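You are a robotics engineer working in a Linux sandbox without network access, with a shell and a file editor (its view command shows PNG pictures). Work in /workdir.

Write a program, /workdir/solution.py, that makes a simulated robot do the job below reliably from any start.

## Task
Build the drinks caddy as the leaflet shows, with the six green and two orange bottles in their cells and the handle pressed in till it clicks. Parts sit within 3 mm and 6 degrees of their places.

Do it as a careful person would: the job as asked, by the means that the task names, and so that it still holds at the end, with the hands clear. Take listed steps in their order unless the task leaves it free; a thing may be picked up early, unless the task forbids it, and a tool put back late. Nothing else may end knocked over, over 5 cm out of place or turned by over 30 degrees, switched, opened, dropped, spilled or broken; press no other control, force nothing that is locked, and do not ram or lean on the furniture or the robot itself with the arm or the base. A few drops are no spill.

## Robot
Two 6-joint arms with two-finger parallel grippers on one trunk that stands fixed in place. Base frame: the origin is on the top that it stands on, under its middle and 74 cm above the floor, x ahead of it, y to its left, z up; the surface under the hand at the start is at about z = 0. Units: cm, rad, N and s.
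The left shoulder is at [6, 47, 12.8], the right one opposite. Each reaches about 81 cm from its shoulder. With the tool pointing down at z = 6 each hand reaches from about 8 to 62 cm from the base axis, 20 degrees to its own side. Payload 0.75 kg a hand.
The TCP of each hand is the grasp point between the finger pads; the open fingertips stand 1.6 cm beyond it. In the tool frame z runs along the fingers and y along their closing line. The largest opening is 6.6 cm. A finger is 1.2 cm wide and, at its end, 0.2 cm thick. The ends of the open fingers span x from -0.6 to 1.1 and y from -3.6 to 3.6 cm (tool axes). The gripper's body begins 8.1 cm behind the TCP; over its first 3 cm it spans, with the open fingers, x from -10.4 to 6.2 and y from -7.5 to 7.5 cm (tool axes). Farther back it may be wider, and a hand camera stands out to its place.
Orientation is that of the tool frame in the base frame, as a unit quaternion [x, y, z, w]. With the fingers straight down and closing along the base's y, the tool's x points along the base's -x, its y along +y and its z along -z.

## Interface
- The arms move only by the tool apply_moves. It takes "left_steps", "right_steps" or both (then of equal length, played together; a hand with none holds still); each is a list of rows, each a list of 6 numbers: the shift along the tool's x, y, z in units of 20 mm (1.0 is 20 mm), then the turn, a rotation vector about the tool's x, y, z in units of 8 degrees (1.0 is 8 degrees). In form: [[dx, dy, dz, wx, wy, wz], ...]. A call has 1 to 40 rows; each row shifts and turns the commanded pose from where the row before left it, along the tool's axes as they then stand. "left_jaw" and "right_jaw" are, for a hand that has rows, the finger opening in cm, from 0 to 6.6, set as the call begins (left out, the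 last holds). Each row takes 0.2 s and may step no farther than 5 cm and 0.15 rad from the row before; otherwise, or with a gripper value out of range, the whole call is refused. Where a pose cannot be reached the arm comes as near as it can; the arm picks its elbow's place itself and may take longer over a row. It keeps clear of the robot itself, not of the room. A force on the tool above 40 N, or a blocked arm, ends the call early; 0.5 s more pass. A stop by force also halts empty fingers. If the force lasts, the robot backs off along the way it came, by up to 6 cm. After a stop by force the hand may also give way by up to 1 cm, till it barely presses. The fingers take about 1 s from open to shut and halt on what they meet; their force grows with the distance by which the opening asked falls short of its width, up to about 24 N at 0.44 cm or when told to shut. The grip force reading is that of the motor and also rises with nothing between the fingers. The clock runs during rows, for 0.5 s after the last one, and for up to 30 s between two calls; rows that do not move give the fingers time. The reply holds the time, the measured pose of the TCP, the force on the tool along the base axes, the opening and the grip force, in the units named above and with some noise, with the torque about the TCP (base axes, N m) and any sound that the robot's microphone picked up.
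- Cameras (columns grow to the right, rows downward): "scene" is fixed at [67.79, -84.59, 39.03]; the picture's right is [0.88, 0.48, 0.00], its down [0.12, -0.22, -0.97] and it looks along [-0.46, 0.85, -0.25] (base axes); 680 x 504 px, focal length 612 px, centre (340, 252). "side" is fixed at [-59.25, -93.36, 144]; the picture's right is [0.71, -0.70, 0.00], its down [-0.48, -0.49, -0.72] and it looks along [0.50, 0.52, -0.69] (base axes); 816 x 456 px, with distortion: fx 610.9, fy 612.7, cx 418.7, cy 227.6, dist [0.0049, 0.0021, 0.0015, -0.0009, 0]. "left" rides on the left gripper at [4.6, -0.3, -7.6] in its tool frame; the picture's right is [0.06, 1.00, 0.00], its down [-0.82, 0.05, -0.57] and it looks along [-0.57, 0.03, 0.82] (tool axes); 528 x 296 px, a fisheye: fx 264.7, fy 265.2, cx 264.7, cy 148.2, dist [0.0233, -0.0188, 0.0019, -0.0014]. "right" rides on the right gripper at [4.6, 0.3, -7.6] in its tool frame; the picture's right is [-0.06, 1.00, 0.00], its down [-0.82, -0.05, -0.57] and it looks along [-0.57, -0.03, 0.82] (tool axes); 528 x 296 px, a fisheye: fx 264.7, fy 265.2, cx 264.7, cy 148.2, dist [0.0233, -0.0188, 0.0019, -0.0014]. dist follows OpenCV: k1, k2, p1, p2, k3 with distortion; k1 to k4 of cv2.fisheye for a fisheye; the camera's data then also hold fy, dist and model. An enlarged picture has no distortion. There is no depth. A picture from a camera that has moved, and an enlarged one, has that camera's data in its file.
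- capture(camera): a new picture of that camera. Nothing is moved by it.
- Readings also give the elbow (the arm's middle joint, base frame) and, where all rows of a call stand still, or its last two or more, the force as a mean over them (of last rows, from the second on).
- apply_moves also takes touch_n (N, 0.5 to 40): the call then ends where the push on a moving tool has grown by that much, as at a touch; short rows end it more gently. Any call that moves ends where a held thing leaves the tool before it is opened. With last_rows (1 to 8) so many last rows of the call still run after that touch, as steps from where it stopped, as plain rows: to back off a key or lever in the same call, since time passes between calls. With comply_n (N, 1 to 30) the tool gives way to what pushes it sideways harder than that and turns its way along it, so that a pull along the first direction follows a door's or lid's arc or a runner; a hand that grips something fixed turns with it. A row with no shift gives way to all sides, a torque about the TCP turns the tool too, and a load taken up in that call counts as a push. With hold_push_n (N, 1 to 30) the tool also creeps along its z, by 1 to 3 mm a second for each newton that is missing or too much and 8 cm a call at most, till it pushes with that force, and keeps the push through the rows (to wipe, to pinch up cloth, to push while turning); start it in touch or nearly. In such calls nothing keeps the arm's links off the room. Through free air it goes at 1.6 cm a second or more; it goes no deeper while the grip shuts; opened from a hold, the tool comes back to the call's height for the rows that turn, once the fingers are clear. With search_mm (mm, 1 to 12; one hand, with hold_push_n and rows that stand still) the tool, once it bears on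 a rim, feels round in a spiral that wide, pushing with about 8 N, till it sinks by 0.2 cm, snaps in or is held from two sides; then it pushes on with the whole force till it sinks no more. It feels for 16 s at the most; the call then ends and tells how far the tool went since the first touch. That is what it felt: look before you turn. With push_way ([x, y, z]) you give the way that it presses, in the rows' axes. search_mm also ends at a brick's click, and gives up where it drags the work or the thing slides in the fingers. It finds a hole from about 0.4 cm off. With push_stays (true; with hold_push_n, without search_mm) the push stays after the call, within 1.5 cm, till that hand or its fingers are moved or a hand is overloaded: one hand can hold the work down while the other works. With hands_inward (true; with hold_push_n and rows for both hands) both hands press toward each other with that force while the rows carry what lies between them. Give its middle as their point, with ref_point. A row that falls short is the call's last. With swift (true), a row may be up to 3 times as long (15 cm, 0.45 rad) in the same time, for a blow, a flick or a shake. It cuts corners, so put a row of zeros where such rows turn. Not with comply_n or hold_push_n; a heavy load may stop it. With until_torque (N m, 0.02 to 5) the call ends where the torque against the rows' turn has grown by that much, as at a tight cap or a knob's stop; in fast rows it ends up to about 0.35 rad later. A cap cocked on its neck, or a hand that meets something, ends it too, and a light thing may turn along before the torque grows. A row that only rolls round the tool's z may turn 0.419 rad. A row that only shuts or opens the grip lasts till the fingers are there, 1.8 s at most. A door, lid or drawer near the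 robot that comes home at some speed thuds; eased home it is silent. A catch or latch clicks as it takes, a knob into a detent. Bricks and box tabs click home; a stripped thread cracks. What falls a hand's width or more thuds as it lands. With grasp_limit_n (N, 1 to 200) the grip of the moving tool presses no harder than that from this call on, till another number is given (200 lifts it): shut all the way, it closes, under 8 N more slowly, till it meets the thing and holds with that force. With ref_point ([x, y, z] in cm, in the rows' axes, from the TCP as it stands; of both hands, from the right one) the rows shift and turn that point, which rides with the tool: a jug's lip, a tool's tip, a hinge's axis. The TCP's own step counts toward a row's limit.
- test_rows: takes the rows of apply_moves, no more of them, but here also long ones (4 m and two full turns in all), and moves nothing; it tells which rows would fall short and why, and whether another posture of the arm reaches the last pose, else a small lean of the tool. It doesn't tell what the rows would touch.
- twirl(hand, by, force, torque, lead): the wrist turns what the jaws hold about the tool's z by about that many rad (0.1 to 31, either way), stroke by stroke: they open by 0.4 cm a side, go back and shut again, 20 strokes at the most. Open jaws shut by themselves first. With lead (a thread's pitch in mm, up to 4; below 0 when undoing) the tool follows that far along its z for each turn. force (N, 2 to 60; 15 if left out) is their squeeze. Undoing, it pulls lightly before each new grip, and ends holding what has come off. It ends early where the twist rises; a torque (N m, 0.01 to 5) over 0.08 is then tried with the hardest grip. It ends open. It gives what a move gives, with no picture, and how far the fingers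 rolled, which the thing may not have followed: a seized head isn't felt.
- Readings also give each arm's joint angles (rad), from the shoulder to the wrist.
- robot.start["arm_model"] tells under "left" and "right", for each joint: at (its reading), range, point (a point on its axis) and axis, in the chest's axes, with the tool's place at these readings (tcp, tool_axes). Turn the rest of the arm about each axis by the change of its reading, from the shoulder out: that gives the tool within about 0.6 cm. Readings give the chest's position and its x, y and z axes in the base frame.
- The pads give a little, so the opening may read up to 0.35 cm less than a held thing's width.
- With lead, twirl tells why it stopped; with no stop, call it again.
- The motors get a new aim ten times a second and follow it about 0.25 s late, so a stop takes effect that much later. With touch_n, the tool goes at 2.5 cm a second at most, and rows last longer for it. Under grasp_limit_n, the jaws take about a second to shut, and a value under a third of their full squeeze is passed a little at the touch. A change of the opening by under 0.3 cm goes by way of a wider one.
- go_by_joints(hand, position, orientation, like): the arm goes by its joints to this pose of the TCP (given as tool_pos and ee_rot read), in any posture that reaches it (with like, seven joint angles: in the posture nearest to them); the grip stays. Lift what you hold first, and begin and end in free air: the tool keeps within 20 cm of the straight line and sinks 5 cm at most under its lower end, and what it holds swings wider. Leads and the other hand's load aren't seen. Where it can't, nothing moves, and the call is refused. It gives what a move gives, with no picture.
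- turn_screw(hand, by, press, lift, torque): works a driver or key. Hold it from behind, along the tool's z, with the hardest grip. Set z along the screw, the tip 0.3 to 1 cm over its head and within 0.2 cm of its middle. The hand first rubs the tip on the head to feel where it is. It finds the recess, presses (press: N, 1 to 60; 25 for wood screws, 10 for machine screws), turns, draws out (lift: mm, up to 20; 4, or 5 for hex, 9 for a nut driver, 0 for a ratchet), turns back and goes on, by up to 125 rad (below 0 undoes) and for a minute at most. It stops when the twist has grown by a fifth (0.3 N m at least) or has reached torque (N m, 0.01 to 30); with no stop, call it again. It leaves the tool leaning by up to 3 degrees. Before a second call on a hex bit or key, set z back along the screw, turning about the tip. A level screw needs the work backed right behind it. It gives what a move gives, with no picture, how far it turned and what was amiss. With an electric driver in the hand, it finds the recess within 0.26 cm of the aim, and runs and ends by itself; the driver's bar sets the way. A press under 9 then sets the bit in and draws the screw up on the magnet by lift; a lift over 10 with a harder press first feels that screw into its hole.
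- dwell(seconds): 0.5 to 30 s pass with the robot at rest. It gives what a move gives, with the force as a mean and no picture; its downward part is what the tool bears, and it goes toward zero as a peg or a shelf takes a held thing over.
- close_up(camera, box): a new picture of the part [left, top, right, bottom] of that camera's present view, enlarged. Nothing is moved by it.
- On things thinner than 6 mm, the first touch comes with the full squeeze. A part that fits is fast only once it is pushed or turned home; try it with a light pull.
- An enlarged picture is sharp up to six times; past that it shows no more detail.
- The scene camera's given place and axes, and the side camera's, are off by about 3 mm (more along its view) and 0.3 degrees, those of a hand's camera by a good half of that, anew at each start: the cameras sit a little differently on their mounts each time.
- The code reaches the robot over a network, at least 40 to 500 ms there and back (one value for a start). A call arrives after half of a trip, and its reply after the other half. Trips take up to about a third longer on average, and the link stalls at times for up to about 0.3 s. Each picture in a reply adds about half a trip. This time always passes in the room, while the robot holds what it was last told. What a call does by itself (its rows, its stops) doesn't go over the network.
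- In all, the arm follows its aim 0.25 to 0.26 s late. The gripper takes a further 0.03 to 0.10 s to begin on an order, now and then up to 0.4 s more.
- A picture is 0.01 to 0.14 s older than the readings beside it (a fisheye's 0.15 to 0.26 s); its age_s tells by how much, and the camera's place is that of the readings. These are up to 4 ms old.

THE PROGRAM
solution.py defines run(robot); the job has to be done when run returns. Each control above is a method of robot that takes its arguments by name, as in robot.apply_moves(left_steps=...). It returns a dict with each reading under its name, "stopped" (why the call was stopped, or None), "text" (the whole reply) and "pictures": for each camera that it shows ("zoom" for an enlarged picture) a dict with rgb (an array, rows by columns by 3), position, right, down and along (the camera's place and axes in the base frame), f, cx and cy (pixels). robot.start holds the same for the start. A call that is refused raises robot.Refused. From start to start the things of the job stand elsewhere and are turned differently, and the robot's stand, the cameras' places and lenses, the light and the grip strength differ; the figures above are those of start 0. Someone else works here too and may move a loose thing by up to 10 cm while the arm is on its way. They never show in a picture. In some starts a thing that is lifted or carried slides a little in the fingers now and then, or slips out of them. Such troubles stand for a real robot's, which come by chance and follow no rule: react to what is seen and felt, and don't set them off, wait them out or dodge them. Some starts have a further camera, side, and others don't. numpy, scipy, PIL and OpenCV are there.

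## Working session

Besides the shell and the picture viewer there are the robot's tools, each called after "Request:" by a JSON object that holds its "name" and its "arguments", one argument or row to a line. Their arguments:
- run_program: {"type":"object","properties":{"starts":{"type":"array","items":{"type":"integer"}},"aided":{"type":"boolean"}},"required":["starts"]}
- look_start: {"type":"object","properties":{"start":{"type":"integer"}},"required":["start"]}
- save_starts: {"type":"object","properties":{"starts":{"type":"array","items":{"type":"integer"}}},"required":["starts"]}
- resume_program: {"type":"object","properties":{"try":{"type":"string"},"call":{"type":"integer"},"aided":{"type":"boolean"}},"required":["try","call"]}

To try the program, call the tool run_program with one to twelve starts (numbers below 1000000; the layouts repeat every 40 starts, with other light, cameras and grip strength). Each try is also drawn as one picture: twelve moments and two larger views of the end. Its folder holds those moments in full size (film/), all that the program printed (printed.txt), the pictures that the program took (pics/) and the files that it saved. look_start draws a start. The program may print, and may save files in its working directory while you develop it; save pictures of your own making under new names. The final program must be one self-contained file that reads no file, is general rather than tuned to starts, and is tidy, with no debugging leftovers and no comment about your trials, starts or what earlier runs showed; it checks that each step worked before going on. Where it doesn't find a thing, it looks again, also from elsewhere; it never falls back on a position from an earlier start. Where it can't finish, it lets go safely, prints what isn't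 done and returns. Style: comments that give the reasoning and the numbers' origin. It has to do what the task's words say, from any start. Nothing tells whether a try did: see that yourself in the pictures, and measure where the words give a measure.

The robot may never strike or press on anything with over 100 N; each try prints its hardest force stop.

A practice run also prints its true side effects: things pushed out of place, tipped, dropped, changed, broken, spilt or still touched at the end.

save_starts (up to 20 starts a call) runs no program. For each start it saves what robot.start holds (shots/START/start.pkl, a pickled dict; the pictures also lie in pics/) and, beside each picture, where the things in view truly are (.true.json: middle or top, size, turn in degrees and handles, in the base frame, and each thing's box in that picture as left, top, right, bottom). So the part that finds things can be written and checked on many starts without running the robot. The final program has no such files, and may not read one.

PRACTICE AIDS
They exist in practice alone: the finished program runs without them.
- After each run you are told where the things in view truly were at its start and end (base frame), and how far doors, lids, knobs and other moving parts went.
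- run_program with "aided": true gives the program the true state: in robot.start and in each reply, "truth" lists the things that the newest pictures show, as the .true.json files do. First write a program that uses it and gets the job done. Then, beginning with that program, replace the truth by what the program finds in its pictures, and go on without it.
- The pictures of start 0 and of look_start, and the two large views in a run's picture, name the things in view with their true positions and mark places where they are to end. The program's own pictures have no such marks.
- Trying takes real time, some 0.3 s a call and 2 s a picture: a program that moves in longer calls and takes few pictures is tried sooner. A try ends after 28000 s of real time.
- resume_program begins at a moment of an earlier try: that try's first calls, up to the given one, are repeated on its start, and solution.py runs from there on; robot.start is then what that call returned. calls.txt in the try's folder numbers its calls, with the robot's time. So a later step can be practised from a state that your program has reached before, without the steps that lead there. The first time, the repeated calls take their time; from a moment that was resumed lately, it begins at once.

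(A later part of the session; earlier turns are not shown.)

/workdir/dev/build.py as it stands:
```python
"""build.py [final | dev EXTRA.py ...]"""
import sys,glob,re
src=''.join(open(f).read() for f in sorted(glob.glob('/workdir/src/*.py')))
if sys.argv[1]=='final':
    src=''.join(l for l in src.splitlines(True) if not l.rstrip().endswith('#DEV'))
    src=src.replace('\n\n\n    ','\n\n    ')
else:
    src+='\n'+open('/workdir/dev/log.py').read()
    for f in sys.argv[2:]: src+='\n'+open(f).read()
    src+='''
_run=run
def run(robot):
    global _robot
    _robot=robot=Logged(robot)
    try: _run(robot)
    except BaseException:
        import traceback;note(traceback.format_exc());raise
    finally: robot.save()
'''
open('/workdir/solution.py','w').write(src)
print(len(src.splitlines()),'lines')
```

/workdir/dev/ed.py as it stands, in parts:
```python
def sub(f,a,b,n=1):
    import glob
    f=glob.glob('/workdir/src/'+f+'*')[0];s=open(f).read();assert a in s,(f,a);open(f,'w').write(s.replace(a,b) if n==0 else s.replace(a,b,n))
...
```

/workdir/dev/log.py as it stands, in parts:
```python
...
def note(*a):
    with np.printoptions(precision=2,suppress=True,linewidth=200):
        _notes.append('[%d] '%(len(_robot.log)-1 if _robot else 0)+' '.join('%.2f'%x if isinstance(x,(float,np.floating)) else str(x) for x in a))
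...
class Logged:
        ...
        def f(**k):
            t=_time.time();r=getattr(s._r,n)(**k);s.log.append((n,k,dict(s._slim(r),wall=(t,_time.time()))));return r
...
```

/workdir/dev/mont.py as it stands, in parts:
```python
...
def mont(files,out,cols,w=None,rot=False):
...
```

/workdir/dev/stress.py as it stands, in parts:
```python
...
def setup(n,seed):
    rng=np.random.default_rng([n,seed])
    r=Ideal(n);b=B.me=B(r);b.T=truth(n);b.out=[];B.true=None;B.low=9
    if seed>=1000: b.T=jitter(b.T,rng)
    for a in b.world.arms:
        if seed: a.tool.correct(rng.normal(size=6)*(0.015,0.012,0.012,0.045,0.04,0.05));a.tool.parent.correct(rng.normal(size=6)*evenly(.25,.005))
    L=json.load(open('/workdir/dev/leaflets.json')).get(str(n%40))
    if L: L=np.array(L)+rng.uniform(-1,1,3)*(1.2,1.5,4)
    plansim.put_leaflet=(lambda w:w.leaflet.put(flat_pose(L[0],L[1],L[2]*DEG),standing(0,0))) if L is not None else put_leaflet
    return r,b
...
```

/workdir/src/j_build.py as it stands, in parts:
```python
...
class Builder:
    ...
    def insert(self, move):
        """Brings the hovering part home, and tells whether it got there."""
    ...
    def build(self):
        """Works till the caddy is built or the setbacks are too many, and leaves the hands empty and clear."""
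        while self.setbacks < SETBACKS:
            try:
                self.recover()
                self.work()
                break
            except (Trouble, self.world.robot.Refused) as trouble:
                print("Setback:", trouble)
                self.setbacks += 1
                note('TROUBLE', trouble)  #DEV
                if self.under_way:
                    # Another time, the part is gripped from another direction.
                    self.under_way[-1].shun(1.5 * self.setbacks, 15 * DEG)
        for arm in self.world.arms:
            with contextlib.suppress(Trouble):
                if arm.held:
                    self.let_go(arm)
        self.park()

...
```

Request:
{"name": "run_program", "arguments": {
  "starts": [332,323,329,340,352,353,354,321,334,339,346,350]
}}

```text
start 332: the program ran to its end; ended at 1061 s after 511 calls; force stops 0; side effects: none; picture: runs/028_start332/film.png
truly, at the start (base frame, cm): drinks caddy middle [24.8, 7.9, 3.5], turned -12.0 degrees; long divider middle [54.4, 37.9, 4.3], turned -87.0 degrees; short divider middle [36.4, 37.1, 4.3], turned -87.0 degrees; short divider middle [42.4, 37.4, 4.3], turned -87.0 degrees; short divider middle [48.4, 37.6, 4.3], turned -87.0 degrees; lime soda bottle middle [68.1, -17.4, 7.6], turned 88.0 degrees; lime soda bottle middle [22.9, -32.7, 7.6], turned -103.0 degrees; lime soda bottle middle [59.3, -40.5, 7.6], turned -69.0 degrees; orange soda bottle middle [8.0, -32.6, 7.6], turned -144.0 degrees; lime soda bottle middle [32.7, -27.2, 7.6], turned 103.0 degrees; lime soda bottle middle [51.2, -19.3, 7.6], turned 91.0 degrees; lime soda bottle middle [59.1, -22.0, 7.6], turned 70.0 degrees; orange soda bottle middle [38.4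, -13.5, 7.6], turned 131.0 degrees; caddy handle middle [50.1, 3.2, 11.2], turned -90.0 degrees; handle holder middle [50.1, 3.2, 2.0], turned -90.0 degrees; divider holder middle [45.4, 37.5, 1.3], turned -87.0 degrees
truly, at the end (base frame, cm): drinks caddy middle [24.8, 8.0, 3.5], turned -12.0 degrees; long divider middle [24.8, 8.0, 4.6], turned -12.0 degrees; short divider middle [18.6, 9.3, 4.6], turned -102.0 degrees; short divider middle [24.8, 8.0, 4.6], turned -102.0 degrees; short divider middle [31.1, 6.6, 4.6], turned -102.0 degrees; lime soda bottle middle [28.5, 10.6, 8.7], turned 144.0 degrees; lime soda bottle middle [21.1, 5.6, 8.7], turned -92.0 degrees; lime soda bottle middle [27.3, 4.3, 8.7], turned 2.0 degrees; orange soda bottle middle [34.8, 9.1, 8.7], turned -178.0 degrees; lime soda bottle middle [14.7, 6.9, 8.7], turned 112.0 degrees; lime soda bottle middle [16.1, 13.2, 8.7], turned 102.0 degrees; lime soda bottle middle [22.4, 11.7, 8.7], turned 63.0 degrees; orange soda bottle middle [33.6, 2.8, 8.7], turned 112.0 degrees; caddy handle middle [24.8, 8.0, 13.4], turned -12.0 degrees; divider holder middle [45.3, 37.5, 1.3], turned -88.0 degrees
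The caddy is built.

start 323: the program ran to its end; ended at 1366 s after 589 calls; force stops 0; side effects: none; picture: runs/028_start323/film.png
truly, at the start (base frame, cm): drinks caddy middle [23.7, 12.2, 3.5], turned -4.0 degrees; long divider middle [47.7, 37.6, 4.3], turned -86.0 degrees; short divider middle [29.7, 36.4, 4.3], turned -86.0 degrees; short divider middle [35.7, 36.8, 4.3], turned -86.0 degrees; short divider middle [41.7, 37.2, 4.3], turned -86.0 degrees; lime soda bottle middle [50.3, -33.3, 7.6], turned 21.0 degrees; lime soda bottle middle [63.6, -5.7, 7.6], turned -35.0 degrees; lime soda bottle middle [15.0, -30.1, 7.6], turned -9.0 degrees; orange soda bottle middle [35.8, -6.7, 7.6], turned -64.0 degrees; lime soda bottle middle [43.4, -46.0, 7.6], turned 19.0 degrees; lime soda bottle middle [14.3, -1.9, 7.6], turned -97.0 degrees; lime soda bottle middle [20.7, -10.2, 7.6], turned 12.0 degrees; orange soda bottle middle [36.4, -23.0, 7.6], turned -166.0 degrees; caddy handle middle [50.4, 0.6, 11.2], turned -95.0 degrees; handle holder middle [50.4, 0.6, 2.0], turned -95.0 degrees; divider holder middle [38.7, 37.0, 1.3], turned -86.0 degrees
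truly, at the end (base frame, cm): drinks caddy middle [23.7, 12.3, 3.5], turned -4.0 degrees; long divider middle [23.7, 12.2, 4.6], turned -4.0 degrees; short divider middle [23.6, 12.2, 4.6], turned -94.0 degrees; short divider middle [17.3, 12.7, 4.6], turned -94.0 degrees; short divider middle [30.0, 11.8, 4.6], turned -94.0 degrees; lime soda bottle middle [26.7, 8.9, 8.7], turned 70.0 degrees; lime soda bottle middle [27.0, 15.1, 8.7], turned -30.0 degrees; lime soda bottle middle [20.2, 9.3, 8.7], turned -47.0 degrees; orange soda bottle middle [33.5, 14.9, 8.7], turned -120.0 degrees; lime soda bottle middle [13.9, 9.8, 8.7], turned 68.0 degrees; lime soda bottle middle [14.4, 16.1, 8.7], turned -78.0 degrees; lime soda bottle middle [20.7, 15.6, 8.7], turned 30.0 degrees; orange soda bottle middle [33.1, 8.6, 8.7], turned -12.0 degrees; caddy handle middle [23.7, 12.3, 13.4], turned -4.0 degrees; divider holder middle [38.7, 37.0, 1.3], turned -86.0 degrees
Setback: there is no free way for the left arm
The caddy is built.

start 329: the program ran to its end; ended at 1142 s after 599 calls; force stops 0; side effects: none; picture: runs/028_start329/film.png
truly, at the start (base frame, cm): drinks caddy middle [21.8, 8.7, 3.5], turned 92.0 degrees; long divider middle [39.7, 36.9, 4.3], turned -81.0 degrees; short divider middle [21.9, 34.2, 4.3], turned -81.0 degrees; short divider middle [27.8, 35.1, 4.3], turned -81.0 degrees; short divider middle [33.7, 36.0, 4.3], turned -81.0 degrees; lime soda bottle middle [21.6, -17.5, 7.6], turned 32.0 degrees; lime soda bottle middle [47.9, -32.4, 7.6], turned 177.0 degrees; lime soda bottle middle [16.1, -30.7, 7.6], turned -158.0 degrees; orange soda bottle middle [60.5, -9.5, 7.6], turned -173.0 degrees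; lime soda bottle middle [12.6, -13.2, 7.6], turned -102.0 degrees; lime soda bottle middle [31.9, -17.2, 7.6], turned 35.0 degrees; lime soda bottle middle [18.3, -59.7, 7.6], turned 176.0 degrees; orange soda bottle middle [32.5, -34.3, 7.6], turned 138.0 degrees; caddy handle middle [44.6, -1.1, 11.2], turned -92.0 degrees; handle holder middle [44.6, -1.1, 2.0], turned -92.0 degrees; divider holder middle [30.8, 35.6, 1.3], turned -81.0 degrees
truly, at the end (base frame, cm): drinks caddy middle [21.8, 8.8, 3.5], turned 92.0 degrees; long divider middle [21.8, 8.9, 4.6], turned -88.0 degrees; short divider middle [21.6, 15.2, 4.6], turned 2.0 degrees; short divider middle [21.8, 8.9, 4.6], turned 2.0 degrees; short divider middle [21.9, 2.5, 4.6], turned -178.0 degrees; lime soda bottle middle [18.3, 18.4, 8.7], turned 102.0 degrees; lime soda bottle middle [18.6, 5.5, 8.7], turned -144.0 degrees; lime soda bottle middle [18.6, 11.9, 8.7], turned -118.0 degrees; orange soda bottle middle [25.3, -0.7, 8.7], turned -164.0 degrees; lime soda bottle middle [24.5, 18.5, 8.7], turned -94.0 degrees; lime soda bottle middle [25.2, 5.8, 8.7], turned 58.0 degrees; lime soda bottle middle [24.9, 12.1, 8.7], turned -25.0 degrees; orange soda bottle middle [18.9, -0.8, 8.7], turned 177.0 degrees; caddy handle middle [21.8, 8.8, 13.4], turned -88.0 degrees; divider holder middle [30.3, 35.5, 1.3], turned -82.0 degrees
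The caddy is built.

start 340: the program ran to its end; ended at 1117 s after 564 calls; force stops 0; side effects: none; picture: runs/028_start340/film.png
truly, at the start (base frame, cm): drinks caddy middle [29.6, 16.6, 3.5], turned 126.0 degrees; long divider middle [54.5, 47.3, 4.3], turned -90.0 degrees; short divider middle [36.5, 47.3, 4.3], turned -90.0 degrees; short divider middle [42.5, 47.3, 4.3], turned -90.0 degrees; short divider middle [48.5, 47.3, 4.3], turned -90.0 degrees; lime soda bottle middle [40.7, -21.8, 7.6], turned 13.0 degrees; lime soda bottle middle [15.0, -30.4, 7.6], turned 23.0 degrees; lime soda bottle middle [37.1, -12.8, 7.6], turned -109.0 degrees; orange soda bottle middle [37.7, -41.8, 7.6], turned -13.0 degrees; lime soda bottle middle [55.3, -14.1, 7.6], turned 81.0 degrees; lime soda bottle middle [37.7, -32.7, 7.6], turned -174.0 degrees; lime soda bottle middle [59.5, -31.2, 7.6], turned 40.0 degrees; orange soda bottle middle [23.7, -15.5, 7.6], turned -18.0 degrees; caddy handle middle [55.5, 11.5, 11.2], turned -86.0 degrees; divider holder middle [45.5, 47.3, 1.3], turned -90.0 degrees; handle holder middle [55.5, 11.5, 2.0], turned -86.0 degrees
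truly, at the end (base frame, cm): drinks caddy middle [29.6, 16.6, 3.5], turned 126.0 degrees; long divider middle [29.6, 16.6, 4.6], turned -54.0 degrees; short divider middle [33.5, 11.4, 4.6], turned -143.0 degrees; short divider middle [25.8, 21.7, 4.6], turned -144.0 degrees; short divider middle [29.6, 16.6, 4.6], turned -144.0 degrees; lime soda bottle middle [25.2, 17.4, 8.7], turned -34.0 degrees; lime soda bottle middle [30.3, 21.0, 8.7], turned 51.0 degrees; lime soda bottle middle [21.3, 22.3, 8.7], turned -110.0 degrees; orange soda bottle middle [32.7, 6.9, 8.7], turned 45.0 degrees; lime soda bottle middle [34.1, 15.9, 8.7], turned 143.0 degrees; lime soda bottle middle [26.5, 26.2, 8.7], turned -100.0 degrees; lime soda bottle middle [29.0, 12.3, 8.7], turned 100.0 degrees; orange soda bottle middle [37.9, 10.7, 8.7], turned -35.0 degrees; caddy handle middle [29.6, 16.6, 13.4], turned -54.0 degrees; divider holder middle [45.3, 47.3, 1.3], turned -90.0 degrees
The caddy is built.

start 352: the program ran to its end; ended at 1227 s after 618 calls; force stops 0; side effects: none; picture: runs/028_start352/film.png
truly, at the start (base frame, cm): drinks caddy middle [16.8, 16.0, 3.5], turned 179.0 degrees; long divider middle [53.7, 43.0, 4.3], turned -87.0 degrees; short divider middle [35.7, 42.1, 4.3], turned -87.0 degrees; short divider middle [41.7, 42.4, 4.3], turned -87.0 degrees; short divider middle [47.7, 42.7, 4.3], turned -87.0 degrees; lime soda bottle middle [61.2, 13.7, 7.6], turned 82.0 degrees; lime soda bottle middle [29.4, -29.3, 7.6], turned -151.0 degrees; lime soda bottle middle [36.6, -40.0, 7.6], turned -88.0 degrees; orange soda bottle middle [28.0, -5.1, 7.6], turned -92.0 degrees; lime soda bottle middle [25.3, -12.9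, 7.6], turned 8.0 degrees; lime soda bottle middle [17.1, 1.3, 7.6], turned -138.0 degrees; lime soda bottle middle [44.6, -17.6, 7.6], turned -23.0 degrees; orange soda bottle middle [57.2, -25.8, 7.6], turned -8.0 degrees; caddy handle middle [49.8, 8.1, 11.2], turned -97.0 degrees; handle holder middle [49.8, 8.1, 2.0], turned -97.0 degrees; divider holder middle [44.7, 42.6, 1.3], turned -87.0 degrees
truly, at the end (base frame, cm): drinks caddy middle [16.8, 16.0, 3.5], turned 179.0 degrees; long divider middle [16.7, 15.9, 4.6], turned -1.0 degrees; short divider middle [10.4, 16.1, 4.6], turned -91.0 degrees; short divider middle [16.7, 15.9, 4.6], turned -91.0 degrees; short divider middle [23.2, 15.8, 4.6], turned -91.0 degrees; lime soda bottle middle [13.5, 19.2, 8.7], turned 73.0 degrees; lime soda bottle middle [13.4, 13.0, 8.7], turned -114.0 degrees; lime soda bottle middle [7.2, 13.1, 8.7], turned -22.0 degrees; orange soda bottle middle [26.4, 18.8, 8.7], turned -55.0 degrees; lime soda bottle middle [20.1, 19.0, 8.7], turned 15.0 degrees; lime soda bottle middle [7.2, 19.3, 8.7], turned -146.0 degrees; lime soda bottle middle [20.0, 12.7, 8.7], turned 13.0 degrees; orange soda bottle middle [26.2, 12.5, 8.7], turned 104.0 degrees; caddy handle middle [16.8, 16.0, 13.4], turned -1.0 degrees; divider holder middle [44.6, 42.6, 1.3], turned -87.0 degrees
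The caddy is built.

start 353: the program ran to its end; ended at 1354 s after 580 calls; force stops 0; side effects: none; picture: runs/028_start353/film.png
truly, at the start (base frame, cm): drinks caddy middle [28.4, 4.0, 3.5], turned -74.0 degrees; long divider middle [54.3, 32.6, 4.3], turned -96.0 degrees; short divider middle [36.4, 34.5, 4.3], turned -96.0 degrees; short divider middle [42.4, 33.9, 4.3], turned -96.0 degrees; short divider middle [48.3, 33.2, 4.3], turned -96.0 degrees; lime soda bottle middle [30.2, -22.6, 7.6], turned -116.0 degrees; lime soda bottle middle [60.5, -25.5, 7.6], turned 14.0 degrees; lime soda bottle middle [38.1, -46.9, 7.6], turned 155.0 degrees; orange soda bottle middle [40.8, -21.9, 7.6], turned 59.0 degrees; lime soda bottle middle [47.0, -41.5, 7.6], turned -35.0 degrees; lime soda bottle middle [12.2, -23.9, 7.6], turned -26.0 degrees; lime soda bottle middle [65.0, -5.3, 7.6], turned -56.0 degrees; orange soda bottle middle [21.1, -51.7, 7.6], turned 3.0 degrees; caddy handle middle [50.2, 0.2, 11.2], turned -93.0 degrees; handle holder middle [50.2, 0.2, 2.0], turned -93.0 degrees; divider holder middle [45.4, 33.5, 1.3], turned -96.0 degrees
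truly, at the end (base frame, cm): drinks caddy middle [28.4, 4.2, 3.5], turned -75.0 degrees; long divider middle [28.4, 4.2, 4.6], turned -74.0 degrees; short divider middle [28.4, 4.2, 4.6], turned -165.0 degrees; short divider middle [26.6, 10.3, 4.6], turned 15.0 degrees; short divider middle [30.1, -2.0, 4.6], turned 15.0 degrees; lime soda bottle middle [32.3, 2.1, 8.7], turned -93.0 degrees; lime soda bottle middle [30.7, 8.1, 8.7], turned 52.0 degrees; lime soda bottle middle [22.5, 12.6, 8.7], turned -107.0 degrees; orange soda bottle middle [33.9, -4.1, 8.7], turned 82.0 degrees; lime soda bottle middle [26.1, 0.3, 8.7], turned 18.0 degrees; lime soda bottle middle [24.3, 6.4, 8.7], turned -22.0 degrees; lime soda bottle middle [28.9, 14.3, 8.7], turned 69.0 degrees; orange soda bottle middle [27.9, -5.9, 8.7], turned 119.0 degrees; caddy handle middle [28.4, 4.2, 13.4], turned -74.0 degrees
Setback: the green bottle has slipped out of the fingers
The caddy is built.

start 354: the program ran to its end; ended at 1067 s after 556 calls; force stops 0; side effects: none; picture: runs/028_start354/film.png
truly, at the start (base frame, cm): drinks caddy middle [32.5, 15.2, 3.5], turned -115.0 degrees; long divider middle [50.6, 45.2, 4.3], turned -83.0 degrees; short divider middle [32.7, 43.1, 4.3], turned -83.0 degrees; short divider middle [38.7, 43.8, 4.3], turned -83.0 degrees; short divider middle [44.7, 44.5, 4.3], turned -83.0 degrees; lime soda bottle middle [67.7, -8.5, 7.6], turned 40.0 degrees; lime soda bottle middle [19.8, -7.2, 7.6], turned -115.0 degrees; lime soda bottle middle [36.6, -36.4, 7.6], turned 68.0 degrees; orange soda bottle middle [53.1, -17.8, 7.6], turned -34.0 degrees; lime soda bottle middle [36.3, -8.7, 7.6], turned 105.0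 degrees; lime soda bottle middle [12.1, -24.2, 7.6], turned -117.0 degrees; lime soda bottle middle [45.8, -26.7, 7.6], turned 30.0 degrees; orange soda bottle middle [30.0, -25.8, 7.6], turned 5.0 degrees; caddy handle middle [52.2, 5.6, 11.2], turned -83.0 degrees; handle holder middle [52.2, 5.6, 2.0], turned -83.0 degrees; divider holder middle [41.7, 44.1, 1.3], turned -83.0 degrees
truly, at the end (base frame, cm): drinks caddy middle [32.4, 15.2, 3.5], turned -115.0 degrees; long divider middle [32.4, 15.2, 4.6], turned -115.0 degrees; short divider middle [35.1, 21.0, 4.6], turned -26.0 degrees; short divider middle [32.4, 15.2, 4.6], turned -25.0 degrees; short divider middle [29.7, 9.4, 4.6], turned -25.0 degrees; lime soda bottle middle [39.5, 22.5, 8.7], turned 142.0 degrees; lime soda bottle middle [31.0, 19.3, 8.7], turned -84.0 degrees; lime soda bottle middle [33.9, 11.0, 8.7], turned 35.0 degrees; orange soda bottle middle [31.1, 5.3, 8.7], turned 9.0 degrees; lime soda bottle middle [33.7, 25.3, 8.7], turned 132.0 degrees; lime soda bottle middle [36.9, 16.7, 8.7], turned -104.0 degrees; lime soda bottle middle [28.2, 13.7, 8.7], turned -33.0 degrees; orange soda bottle middle [25.5, 8.0, 8.7], turned 42.0 degrees; caddy handle middle [32.4, 15.2, 13.4], turned -115.0 degrees; divider holder middle [41.5, 44.1, 1.3], turned -84.0 degrees
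Setback: the right arm stopped: stopped in row 8 (right hand): the held thing left the tool; the commanded pose is now the measured one
The caddy is built.

start 321: the program ran to its end; ended at 1001 s after 498 calls; force stops 0; side effects: none; picture: runs/028_start321/film.png
truly, at the start (base frame, cm): drinks caddy middle [28.2, 3.6, 3.5], turned -88.0 degrees; long divider middle [39.2, 34.0, 4.3], turned -97.0 degrees; short divider middle [21.4, 36.1, 4.3], turned -97.0 degrees; short divider middle [27.3, 35.4, 4.3], turned -97.0 degrees; short divider middle [33.3, 34.7, 4.3], turned -97.0 degrees; lime soda bottle middle [52.9, -23.2, 7.6], turned -171.0 degrees; lime soda bottle middle [5.0, -18.6, 7.6], turned -138.0 degrees; lime soda bottle middle [22.3, -39.7, 7.6], turned 178.0 degrees; orange soda bottle middle [42.8, -22.8, 7.6], turned 121.0 degrees; lime soda bottle middle [17.0, -16.5, 7.6], turned -101.0 degrees; lime soda bottle middle [37.1, -31.4, 7.6], turned -14.0 degrees; lime soda bottle middle [8.2, -31.7, 7.6], turned -168.0 degrees; orange soda bottle middle [28.5, -17.1, 7.6], turned 114.0 degrees; caddy handle middle [43.9, -0.3, 11.2], turned -96.0 degrees; handle holder middle [43.9, -0.3, 2.0], turned -96.0 degrees; divider holder middle [30.3, 35.0, 1.3], turned -97.0 degrees
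truly, at the end (base frame, cm): drinks caddy middle [28.2, 3.7, 3.5], turned -88.0 degrees; long divider middle [28.2, 3.7, 4.6], turned -88.0 degrees; short divider middle [27.9, 10.1, 4.6], turned 2.0 degrees; short divider middle [28.1, 3.7, 4.6], turned -178.0 degrees; short divider middle [28.4, -2.7, 4.6], turned -178.0 degrees; lime soda bottle middle [24.6, 13.2, 8.7], turned -146.0 degrees; lime soda bottle middle [31.2, 6.9, 8.7], turned -178.0 degrees; lime soda bottle middle [25.1, 0.6, 8.7], turned -113.0 degrees; orange soda bottle middle [25.3, -5.9, 8.7], turned 145.0 degrees; lime soda bottle middle [31.2, 13.4, 8.7], turned -133.0 degrees; lime soda bottle middle [31.6, 0.8, 8.7], turned 29.0 degrees; lime soda bottle middle [24.9, 6.8, 8.7], turned -145.0 degrees; orange soda bottle middle [31.7, -5.8, 8.7], turned 124.0 degrees; caddy handle middle [28.2, 3.7, 13.4], turned -88.0 degrees; divider holder middle [30.2, 35.1, 1.3], turned -97.0 degrees
The caddy is built.

start 334: the program ran to its end; ended at 1406 s after 681 calls; force stops 0; side effects: none; picture: runs/028_start334/film.png
truly, at the start (base frame, cm): drinks caddy middle [37.9, 15.7, 3.5], turned -87.0 degrees; long divider middle [43.9, 46.2, 4.3], turned -114.0 degrees; short divider middle [27.5, 53.6, 4.3], turned -114.0 degrees; short divider middle [33.0, 51.2, 4.3], turned -114.0 degrees; short divider middle [38.5, 48.7, 4.3], turned -114.0 degrees; lime soda bottle middle [64.1, 0.5, 7.6], turned -89.0 degrees; lime soda bottle middle [20.8, 4.3, 7.6], turned 170.0 degrees; lime soda bottle middle [28.5, -26.7, 7.6], turned -111.0 degrees; orange soda bottle middle [19.5, -8.6, 7.6], turned -57.0 degrees; lime soda bottle middle [29.5, -8.2,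 7.6], turned 164.0 degrees; lime soda bottle middle [7.6, -16.0, 7.6], turned 142.0 degrees; lime soda bottle middle [38.1, -28.0, 7.6], turned 179.0 degrees; orange soda bottle middle [21.1, -37.3, 7.6], turned 141.0 degrees; caddy handle middle [52.9, 9.6, 11.2], turned -96.0 degrees; divider holder middle [35.7, 49.9, 1.3], turned -114.0 degrees; handle holder middle [52.9, 9.6, 2.0], turned -96.0 degrees
truly, at the end (base frame, cm): drinks caddy middle [37.9, 15.7, 3.5], turned -87.0 degrees; long divider middle [37.9, 15.7, 4.6], turned 93.0 degrees; short divider middle [38.2, 9.4, 4.6], turned -177.0 degrees; short divider middle [37.6, 22.1, 4.6], turned -177.0 degrees; short divider middle [37.9, 15.7, 4.6], turned -177.0 degrees; lime soda bottle middle [41.1, 12.6, 8.7], turned 14.0 degrees; lime soda bottle middle [40.9, 19.2, 8.7], turned -164.0 degrees; lime soda bottle middle [34.8, 12.5, 8.7], turned -72.0 degrees; orange soda bottle middle [35.1, 6.0, 8.7], turned -47.0 degrees; lime soda bottle middle [34.6, 18.7, 8.7], turned -170.0 degrees; lime soda bottle middle [40.6, 25.6, 8.7], turned -162.0 degrees; lime soda bottle middle [34.3, 25.1, 8.7], turned -111.0 degrees; orange soda bottle middle [41.6, 6.3, 8.7], turned -163.0 degrees; caddy handle middle [37.9, 15.7, 13.4], turned -87.0 degrees; divider holder middle [35.4, 50.1, 1.3], turned -114.0 degrees
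Setback: the right arm can't reach that far
Setback: the right arm can't reach that far
The caddy is built.

start 339: the program ran to its end; ended at 1204 s after 573 calls; force stops 0; side effects: none; picture: runs/028_start339/film.png
truly, at the start (base frame, cm): drinks caddy middle [26.7, 19.5, 3.5], turned 134.0 degrees; long divider middle [50.0, 49.0, 4.3], turned -79.0 degrees; short divider middle [32.3, 45.5, 4.3], turned -79.0 degrees; short divider middle [38.2, 46.6, 4.3], turned -79.0 degrees; short divider middle [44.1, 47.8, 4.3], turned -79.0 degrees; lime soda bottle middle [16.7, -36.9, 7.6], turned 134.0 degrees; lime soda bottle middle [9.6, -2.0, 7.6], turned 124.0 degrees; lime soda bottle middle [53.9, -13.0, 7.6], turned 39.0 degrees; orange soda bottle middle [36.0, -16.9, 7.6], turned -143.0 degrees; lime soda bottle middle [27.8, -33.6, 7.6], turned 38.0 degrees; lime soda bottle middle [9.9, -21.4, 7.6], turned 175.0 degrees; lime soda bottle middle [27.0, -9.4, 7.6], turned -94.0 degrees; orange soda bottle middle [43.4, -28.2, 7.6], turned -177.0 degrees; caddy handle middle [53.7, 12.7, 11.2], turned -92.0 degrees; handle holder middle [53.7, 12.7, 2.0], turned -92.0 degrees; divider holder middle [41.1, 47.2, 1.3], turned -79.0 degrees
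truly, at the end (base frame, cm): drinks caddy middle [26.7, 19.5, 3.5], turned 134.0 degrees; long divider middle [26.7, 19.5, 4.6], turned -46.0 degrees; short divider middle [26.7, 19.4, 4.6], turned -136.0 degrees; short divider middle [22.3, 24.1, 4.6], turned -136.0 degrees; short divider middle [31.1, 14.9, 4.6], turned -136.0 degrees; lime soda bottle middle [22.4, 28.5, 8.7], turned -158.0 degrees; lime soda bottle middle [17.8, 24.0, 8.7], turned 160.0 degrees; lime soda bottle middle [26.5, 14.9, 8.7], turned 120.0 degrees; orange soda bottle middle [30.9, 10.4, 8.7], turned -92.0 degrees; lime soda bottle middle [22.2, 19.6, 8.7], turned 165.0 degrees; lime soda bottle middle [31.3, 19.3, 8.7], turned 136.0 degrees; lime soda bottle middle [26.7, 24.0, 8.7], turned -103.0 degrees; orange soda bottle middle [35.6, 14.8, 8.7], turned 163.0 degrees; caddy handle middle [26.7, 19.5, 13.4], turned -46.0 degrees; divider holder middle [40.9, 47.2, 1.3], turned -79.0 degrees
Setback: the right arm can't reach that far
Setback: the right arm can't reach that far
The caddy is built.

start 346: the program ran to its end; ended at 1071 s after 531 calls; force stops 0; side effects: none; picture: runs/028_start346/film.png
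truly, at the start (base frame, cm): drinks caddy middle [20.0, 9.2, 3.5], turned 101.0 degrees; long divider middle [36.3, 35.3, 4.3], turned -112.0 degrees; short divider middle [19.7, 42.1, 4.3], turned -112.0 degrees; short divider middle [25.2, 39.9, 4.3], turned -112.0 degrees; short divider middle [30.8, 37.6, 4.3], turned -112.0 degrees; lime soda bottle middle [49.1, -16.8, 7.6], turned -143.0 degrees; lime soda bottle middle [34.5, -36.5, 7.6], turned -40.0 degrees; lime soda bottle middle [15.6, -23.8, 7.6], turned -17.0 degrees; orange soda bottle middle [66.2, -19.0, 7.6], turned 176.0 degrees; lime soda bottle middle [38.4, -11.8, 7.6], turned -78.0 degrees; lime soda bottle middle [11.3, -15.0, 7.6], turned 125.0 degrees; lime soda bottle middle [58.7, -31.9, 7.6], turned -116.0 degrees; orange soda bottle middle [29.0, -19.4, 7.6], turned 56.0 degrees; caddy handle middle [52.0, 12.4, 11.2], turned -70.0 degrees; handle holder middle [52.0, 12.4, 2.0], turned -70.0 degrees; folded orange t-shirt middle [19.0, -98.3, 3.1], turned -89.0 degrees
truly, at the end (base frame, cm): drinks caddy middle [20.0, 9.2, 3.5], turned 101.0 degrees; long divider middle [20.0, 9.2, 4.6], turned 101.0 degrees; short divider middle [18.7, 15.5, 4.6], turned -169.0 degrees; short divider middle [20.0, 9.3, 4.6], turned -169.0 degrees; short divider middle [21.2, 3.0, 4.6], turned 11.0 degrees; lime soda bottle middle [16.3, 11.8, 8.7], turned -94.0 degrees; lime soda bottle middle [17.4, 5.4, 8.7], turned 9.0 degrees; lime soda bottle middle [23.7, 6.9, 8.7], turned -13.0 degrees; orange soda bottle middle [25.0, 0.6, 8.7], turned -150.0 degrees; lime soda bottle middle [15.1, 17.9, 8.7], turned -59.0 degrees; lime soda bottle middle [21.3, 19.1, 8.7], turned 144.0 degrees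; lime soda bottle middle [22.4, 12.9, 8.7], turned -67.0 degrees; orange soda bottle middle [18.9, -0.8, 8.7], turned 74.0 degrees; caddy handle middle [20.0, 9.2, 13.4], turned -79.0 degrees; divider holder middle [27.9, 38.7, 1.3], turned -112.0 degrees
The caddy is built.

start 350: the program ran to its end; ended at 1147 s after 534 calls; force stops 0; side effects: none; picture: runs/028_start350/film.png
truly, at the start (base frame, cm): drinks caddy middle [26.4, 10.8, 3.5], turned 60.0 degrees; long divider middle [44.9, 49.3, 4.3], turned -62.0 degrees; short divider middle [29.0, 40.8, 4.3], turned -62.0 degrees; short divider middle [34.3, 43.7, 4.3], turned -62.0 degrees; short divider middle [39.6, 46.5, 4.3], turned -62.0 degrees; lime soda bottle middle [48.2, -10.3, 7.6], turned 90.0 degrees; lime soda bottle middle [45.5, -36.9, 7.6], turned 179.0 degrees; lime soda bottle middle [35.7, -17.0, 7.6], turned -129.0 degrees; orange soda bottle middle [18.9, -16.9, 7.6], turned 158.0 degrees; lime soda bottle middle [10.6, -29.7, 7.6], turned 144.0 degrees; lime soda bottle middle [25.4, -27.2, 7.6], turned 111.0 degrees; lime soda bottle middle [47.5, -21.4, 7.6], turned 69.0 degrees; orange soda bottle middle [37.0, -34.5, 7.6], turned -116.0 degrees; caddy handle middle [50.2, 11.2, 11.2], turned -78.0 degrees; handle holder middle [50.2, 11.2, 2.0], turned -78.0 degrees; divider holder middle [37.0, 45.1, 1.3], turned -62.0 degrees
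truly, at the end (base frame, cm): drinks caddy middle [26.4, 10.8, 3.5], turned 60.0 degrees; long divider middle [26.5, 10.8, 4.6], turned -121.0 degrees; short divider middle [29.7, 16.4, 4.6], turned -30.0 degrees; short divider middle [23.2, 5.3, 4.6], turned -31.0 degrees; short divider middle [26.4, 10.8, 4.6], turned -31.0 degrees; lime soda bottle middle [30.9, 12.1, 8.7], turned 114.0 degrees; lime soda bottle middle [27.5, 6.4, 8.7], turned -114.0 degrees; lime soda bottle middle [28.7, 20.6, 8.7], turned -137.0 degrees; orange soda bottle middle [18.7, 4.2, 8.7], turned 165.0 degrees; lime soda bottle middle [34.1, 17.5, 8.7], turned 46.0 degrees; lime soda bottle middle [25.4, 15.1, 8.7], turned 133.0 degrees; lime soda bottle middle [22.1, 9.8, 8.7], turned 105.0 degrees; orange soda bottle middle [24.3, 1.1, 8.7], turned -49.0 degrees; caddy handle middle [26.4, 10.8, 13.4], turned -120.0 degrees; divider holder middle [36.9, 45.1, 1.3], turned -62.0 degrees
Setback: the right arm stopped: stopped in row 9 (right hand): the held thing left the tool; the commanded pose is now the measured one
The caddy is built.
```

```bash
cd /workdir && cat dev/tol.py | head -20; cat > /tmp/t028.txt <<'E'
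332 24.8 8.0 -12|24.8 8.0,18.6 9.3,24.8 8.0,31.1 6.6,28.5 10.6,21.1 5.6,27.3 4.3,34.8 9.1,14.7 6.9,16.1 13.2,22.4 11.7,33.6 2.8,24.8 8.0
323 23.7 12.3 -4|23.7 12.2,23.6 12.2,17.3 12.7,30.0 11.8,26.7 8.9,27.0 15.1,20.2 9.3,33.5 14.9,13.9 9.8,14.4 16.1,20.7 15.6,33.1 8.6,23.7 12.3
329 21.8 8.8 92|21.8 8.9,21.6 15.2,21.8 8.9,21.9 2.5,18.3 18.4,18.6 5.5,18.6 11.9,25.3 -0.7,24.5 18.5,25.2 5.8,24.9 12.1,18.9 -0.8,21.8 8.8
340 29.6 16.6 126|29.6 16.6,33.5 11.4,25.8 21.7,29.6 16.6,25.2 17.4,30.3 21.0,21.3 22.3,32.7 6.9,34.1 15.9,26.5 26.2,29.0 12.3,37.9 10.7,29.6 16.6
352 16.8 16.0 179|16.7 15.9,10.4 16.1,16.7 15.9,23.2 15.8,13.5 19.2,13.4 13.0,7.2 13.1,26.4 18.8,20.1 19.0,7.2 19.3,20.0 12.7,26.2 12.5,16.8 16.0
353 28.4 4.2 -74.5|28.4 4.2,28.4 4.2,26.6 10.3,30.1 -2.0,32.3 2.1,30.7 8.1,22.5 12.6,33.9 -4.1,26.1 0.3,24.3 6.4,28.9 14.3,27.9 -5.9,28.4 4.2
354 32.4 15.2 -115|32.4 15.2,35.1 21.0,32.4 15.2,29.7 9.4,39.5 22.5,31.0 19.3,33.9 11.0,31.1 5.3,33.7 25.3,36.9 16.7,28.2 13.7,25.5 8.0,32.4 15.2
321 28.2 3.7 -88|28.2 3.7,27.9 10.1,28.1 3.7,28.4 -2.7,24.6 13.2,31.2 6.9,25.1 0.6,25.3 -5.9,31.2 13.4,31.6 0.8,24.9 6.8,31.7 -5.8,28.2 3.7
334 37.9 15.7 -87|37.9 15.7,38.2 9.4,37.6 22.1,37.9 15.7,41.1 12.6,40.9 19.2,34.8 12.5,35.1 6.0,34.6 18.7,40.6 25.6,34.3 25.1,41.6 6.3,37.9 15.7
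339 26.7 19.5 134|26.7 19.5,26.7 19.4,22.3 24.1,31.1 14.9,22.4 28.5,17.8 24.0,26.5 14.9,30.9 10.4,22.2 19.6,31.3 19.3,26.7 24.0,35.6 14.8,26.7 19.5
346 20.0 9.2 101|20.0 9.2,18.7 15.5,20.0 9.3,21.2 3.0,16.3 11.8,17.4 5.4,23.7 6.9,25.0 0.6,15.1 17.9,21.3 19.1,22.4 12.9,18.9 -0.8,20.0 9.2
350 26.4 10.8 60|26.5 10.8,29.7 16.4,23.2 5.3,26.4 10.8,30.9 12.1,27.5 6.4,28.7 20.6,18.7 4.2,34.1 17.5,25.4 15.1,22.1 9.8,24.3 1.1,26.4 10.8
E
python3 dev/tol.py /tmp/t028.txt; python3 - <<'E'
import sys,glob;sys.path.insert(0,'/workdir/dev')
from mont import *
ims=[]
for s in (332,323,329,340,352,353,354,321,334,339,346,350):
    im=cv2.imread(f'runs/028_start{s}/film.png');h=im.shape[0];im=im[600:,:640].copy();cv2.putText(im,str(s),(10,30),0,1,(0,255,255),2);ims.append(im)
mont(ims,'/tmp/m.png',4,400)
E
sed -n '/def glide/,/def settle/p' src/f_motion.py; grep -n "reach that far" src/*
```

```text
"""tol.py FILE: lines 'start cx cy yaw | long,3 shorts,8 bottles,handle xy' -> worst offsets from the nominal places"""
import sys,numpy as np
for l in open(sys.argv[1]):
    a,b=l.split('|');s,cx,cy,yaw=map(float,a.split());p=np.array(b.split(),float).reshape(-1,2)-(cx,cy)
    z=p@[1,1j];z=z-(z[:4].sum()+z[12])/7;best=None
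    for y in np.radians(yaw+np.linspace(-.5,.5,11)):      # the yaw is given to a degree only
        q=z*np.exp(-1j*y)
        cells=np.array([x*6.4+1j*k*3.2 for x in(-1.5,-.5,.5,1.5) for k in(-1,1)])
        i=np.abs(q[4:12,None]-cells).argmin(1)
        d=np.r_[abs(q[0]),np.abs(q[1:4,None]-np.array([-6.4,0,6.4])).min(1),np.abs(q[4:12]-cells[i]),abs(q[12])]
        if best is None or d@d<best[0]@best[0]: best=d,i
    d,i=best
    print(int(s),'dividers %.2f bottles %.2f handle %.2f'%(d[:4].max(),d[4:12].max(),d[12]),'cells full',len(set(i))==8,'orange at end',sorted(i[[3,7]]) in([0,1],[6,7]))
    def glide(self, tool, pace=CAREFUL, free=True):
        """Takes the tool straight to a pose; free tells that it will touch nothing there."""
        shares = self.timing(self.tool.angles, self.solve(tool), pace)
        path = self.solve(np.array([blend(self.tool.pose, tool, share) for share in shares]))
        jump = np.abs(np.diff(path, axis=0, prepend=[self.tool.angles])).max()
        if not self.reaches(path, -0.6 * JOINT_SLACK).all() or jump > 0.5:
            raise Trouble("the %s arm can't reach that far" % self.side)
        self.play(path, free)

    def settle(self, tool, tolerance, tries=4):
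src/f_motion.py:113:            raise Trouble("the %s arm can't reach that far" % self.side)
src/j_build.py:123:            raise Trouble("the %s arm can't reach that far" % arm.side)Traceback (most recent call last):
  File "/workdir/dev/tol.py", line 4, in <module>
    a,b=l.split('|');s,cx,cy,yaw=map(float,a.split());p=np.array(b.split(),float).reshape(-1,2)-(cx,cy)
                                                        ~~~~~~~~^^^^^^^^^^^^^^^^^
ValueError: could not convert string to float: '8.0,18.6'
```

View /tmp/m.png

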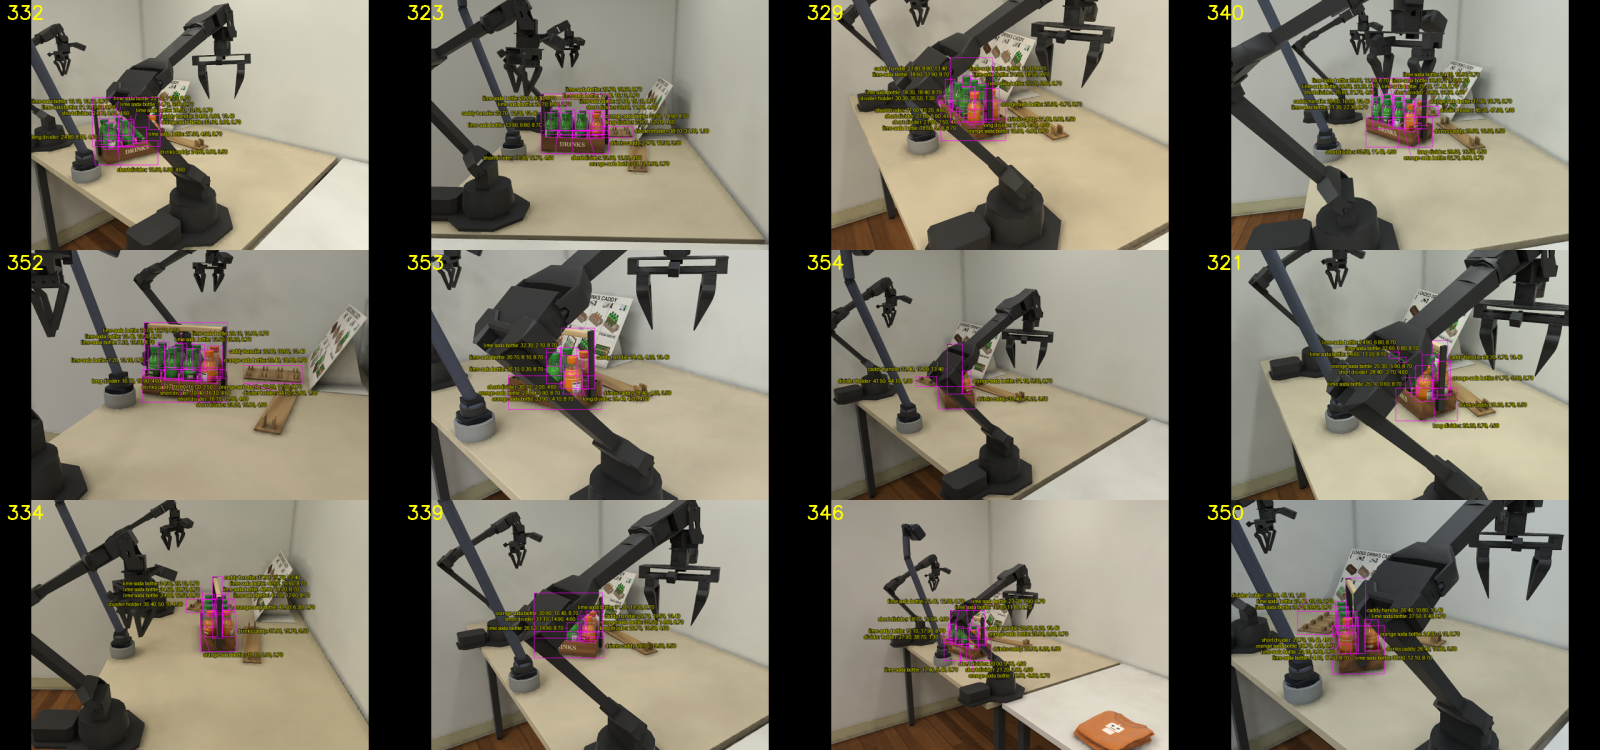

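```bash
cd /workdir && sed -i 's/,/ /g' /tmp/t028.txt && python3 dev/tol.py /tmp/t028.txt; python3 - <<'E'
import sys;sys.path.insert(0,'dev')
from ed import *
sub('j',"note('TROUBLE', trouble)  #DEV","note('TROUBLE', trouble, [f.name for f in __import__('traceback').extract_tb(trouble.__traceback__)])  #DEV")
E
python3 dev/build.py dev; sed -n 76,199p src/f_motion.py
```

```text
332 dividers 0.05 bottles 0.19 handle 0.02 cells full True orange at end True
323 dividers 0.09 bottles 0.17 handle 0.05 cells full True orange at end True
329 dividers 0.11 bottles 0.17 handle 0.05 cells full True orange at end True
340 dividers 0.09 bottles 0.20 handle 0.02 cells full True orange at end True
352 dividers 0.09 bottles 0.18 handle 0.05 cells full True orange at end True
353 dividers 0.07 bottles 0.21 handle 0.02 cells full True orange at end True
354 dividers 0.06 bottles 0.23 handle 0.00 cells full True orange at end True
321 dividers 0.07 bottles 0.23 handle 0.03 cells full True orange at end True
334 dividers 0.08 bottles 0.16 handle 0.01 cells full True orange at end True
339 dividers 0.09 bottles 0.21 handle 0.01 cells full True orange at end True
346 dividers 0.07 bottles 0.19 handle 0.03 cells full True orange at end True
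350 dividers 0.07 bottles 0.19 handle 0.03 cells full True orange at end True
2423 lines
        return None

    def holding_at(self, frame):
        """The tool pose that gives the held thing this pose."""
        return frame @ inverse(self.hold.local @ self.held.local)

    def timing(self, first, last, pace):
        """Shares of the way from one posture to another, one a row, easing in and out."""
        tools = self.kinematics.chain(np.linspace(first, last, 9))[0]
        length = 8 * norm(np.diff(tools[:, :3, 3], axis=0), axis=1).max()
        swing = 8 * norm(turn_vector(inverse(tools[:-1, :3, :3]) @ tools[1:, :3, :3]), axis=1).max()
        # A turn counts at a lever of 32 cm, which keeps brisk rows under the limit of 0.15 rad.
        count = 1 + int(np.pi / 2 * max(length, 32 * swing, 25 * np.abs(last - first).max()) / pace)
        return (1 - np.cos(np.pi * np.arange(1, count + 1) / count)) / 2

    def anchor(self):
        """A small move to a pose given outright: rows count from the last pose commanded, which no reading tells."""
        inward = unit((self.kinematics.shoulder - self.tool.pose[:3, 3]) * (1, 1, 0))
        angles = self.solve(shifted(self.tool.pose, 0.5 * (Z + inward)))
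        given = shifted(self.kinematics.chain(angles)[0], self.kinematics.shoulder)
        with contextlib.suppress(self.robot.Refused):
            self.take_in(self.robot.go_by_joints(hand=self.side, position=given[:3, 3].tolist(),
                                                 orientation=Rotation.from_matrix(given[:3, :3]).as_quat().tolist(),
                                                 like=np.insert(angles * self.kinematics.signs, 2, 0).tolist()))
            self.command, self.anchored, self.bias = angles, True, np.zeros(6)

    def follow(self, postures, pace):
        """Goes through postures by the joints, slowing at each so that no corner is cut."""
        ends = [self.tool.angles] + list(postures)
        self.play(np.vstack([a + self.timing(a, b, pace)[:, None] * (b - a) for a, b in zip(ends, ends[1:])]))

    def glide(self, tool, pace=CAREFUL, free=True):
        """Takes the tool straight to a pose; free tells that it will touch nothing there."""
        shares = self.timing(self.tool.angles, self.solve(tool), pace)
        path = self.solve(np.array([blend(self.tool.pose, tool, share) for share in shares]))
        jump = np.abs(np.diff(path, axis=0, prepend=[self.tool.angles])).max()
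        if not self.reaches(path, -0.6 * JOINT_SLACK).all() or jump > 0.5:
            raise Trouble("the %s arm can't reach that far" % self.side)
        self.play(path, free)

    def settle(self, tool, tolerance, tries=4):
        """Repeats a short move till the readings show the tool there."""
        for _ in range(tries):
            miss = twist_of(inverse(tool) @ self.tool.pose)
            note('  settle', miss[:3], miss[3:] / DEG)  #DEV
            if norm(miss[:3]) < tolerance and norm(miss[3:]) < tolerance / 12:
                break
            self.glide(tool, SLOW)

    def sway(self, path):
        """Adds to a path a wiggle of the held thing's foot, along and across it, by the joints that bear no weight."""
        rows, light, reach = np.arange(1, len(path) + 1), [0, 3, 4, 5], self.held.shape.half[0]
        shifts = np.c_[0.15 * np.sin(rows * np.pi / 2), 0.18 * np.sin(rows * np.pi / 3), np.zeros((len(rows), 4))]
        jacobian = adjoint(inverse(self.hold.local @ self.held.local)) @ self.tool.own_jacobian()
        jacobian = (jacobian * np.array([[1], [1], [1], [3], [reach], [reach]]))[:, light]
        path[:, light] += shifts @ jacobian @ inverse(jacobian.T @ jacobian + np.diag([200, 25, 25, 25]))
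        return path

    def play(self, path, free=True):
        """Makes the readings follow a path: each joint's command leads it by its sag and friction."""
        tools, points, axes = self.kinematics.chain(path)
        hand, load = (np.cross(axes, tools[:, :3, 3] - back * tools[:, :3, 2] - points)[..., 2].T for back in (10, 0))
        sags = hand * SAG + load * SAG_A_KILO * (self.held.handling.mass if self.held else 0)
        commands = []
        for step, angles, sag in zip(np.diff(path, axis=0, prepend=[self.tool.angles]), path, sags):
            self.lead = np.clip(self.lead + step / 0.0015, -1, 1)
            command = angles + sag + self.bias + self.lead * (FRICTION_LAG + LAG_A_SAG * np.abs(sag))
            commands.append(np.clip(command, *(self.kinematics.limits + (0.005, -0.005)).T))
        travel = np.abs(path[-1] - self.tool.angles)
        self.send(commands + commands[-1:])             # a still row, as pictures are a little old
        self.lead *= 0.5
        if free:
            self.bias += 0.3 * (path[-1] - self.tool.angles)
        # The offsets change a little with the posture.
        self.tool.loosen(np.full(6, 0.0001 + 0.0004 * np.sqrt(min(travel.max(), 1.0))))

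    def rows(self, commands):
        """Joint commands as the robot takes them: steps of the tool, in units of 2 cm and 8 degrees."""
        tools = self.kinematics.chain(np.vstack([self.command, commands]))[0]
        return {self.side + "_steps": [(twist_of(step) / evenly(2.0, 8 * DEG)).tolist()
                                       for step in inverse(tools[:-1]) @ tools[1:]]}

    def guarded(self, tool):
        """Whether the robot would stop short of this pose, or of the one before it, to keep clear of itself."""
        path = np.vstack([np.linspace(self.command, self.solve(tool @ BACK_OFF), 12), self.solve(tool)])
        text = self.robot.test_rows(**self.rows(path))["text"]
        note('  guard?', text)  #DEV
        return "robot's body" in text and any("%d (" % row in text for row in (len(path) - 1, len(path)))

    def send(self, commands):
        """Plays joint commands, in calls of the 40 rows that the robot takes at once."""
        for first in range(0, len(commands), 40):
            batch = commands[first:first + 40]
            try:
                reply = self.robot.apply_moves(**self.rows(batch), **{self.side + "_jaw": self.opening})
            except self.robot.Refused as refusal:
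                self.command, self.anchored = self.tool.angles, False
                raise Trouble(refusal) from refusal
            self.command = batch[-1]
            self.take_in(reply)

    def take_in(self, reply):
        """Reads a reply, and raises Trouble if the move was cut short or the load is gone."""
        self.read(reply)
        self.other.read(reply)          # an arm at rest creeps on toward its command
        self.clicked |= "snap" in reply["text"] or "click" in reply["text"]
        if "heard" in reply["text"]: note('  HEARD', [k for k in reply if "heard" in k])  #DEV
        if reply["stopped"] or "out of reach" in reply["text"]:
            # The robot now counts its rows from about where the tool has got to.
            self.command, self.anchored = self.tool.angles, False
            note('STOP', [l for l in reply['text'].split('\n') if not l.startswith(('left_', 'right_', 'chest'))], self.force, self.width)  #DEV
            raise Trouble("the %s arm stopped: %s" % (self.side, reply["stopped"] or "out of reach"))
        if self.held and not self.opening and not self.grips(self.held):
            note('STOP left the tool (width)', self.width)  #DEV
            raise Trouble("the %s has slipped out of the fingers" % self.held.name)

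    def set_jaws(self, opening):
        """Opens or shuts the fingers; the still rows outlast their delay and their second of travel."""
        self.opening = opening
        self.send([self.command] * 6)

    def grips(self, part):
        """Whether the opening is that of the part, which the pads make seem up to 0.35 narrower."""
        return -0.45 < self.width - part.handling.width < 0.3
```

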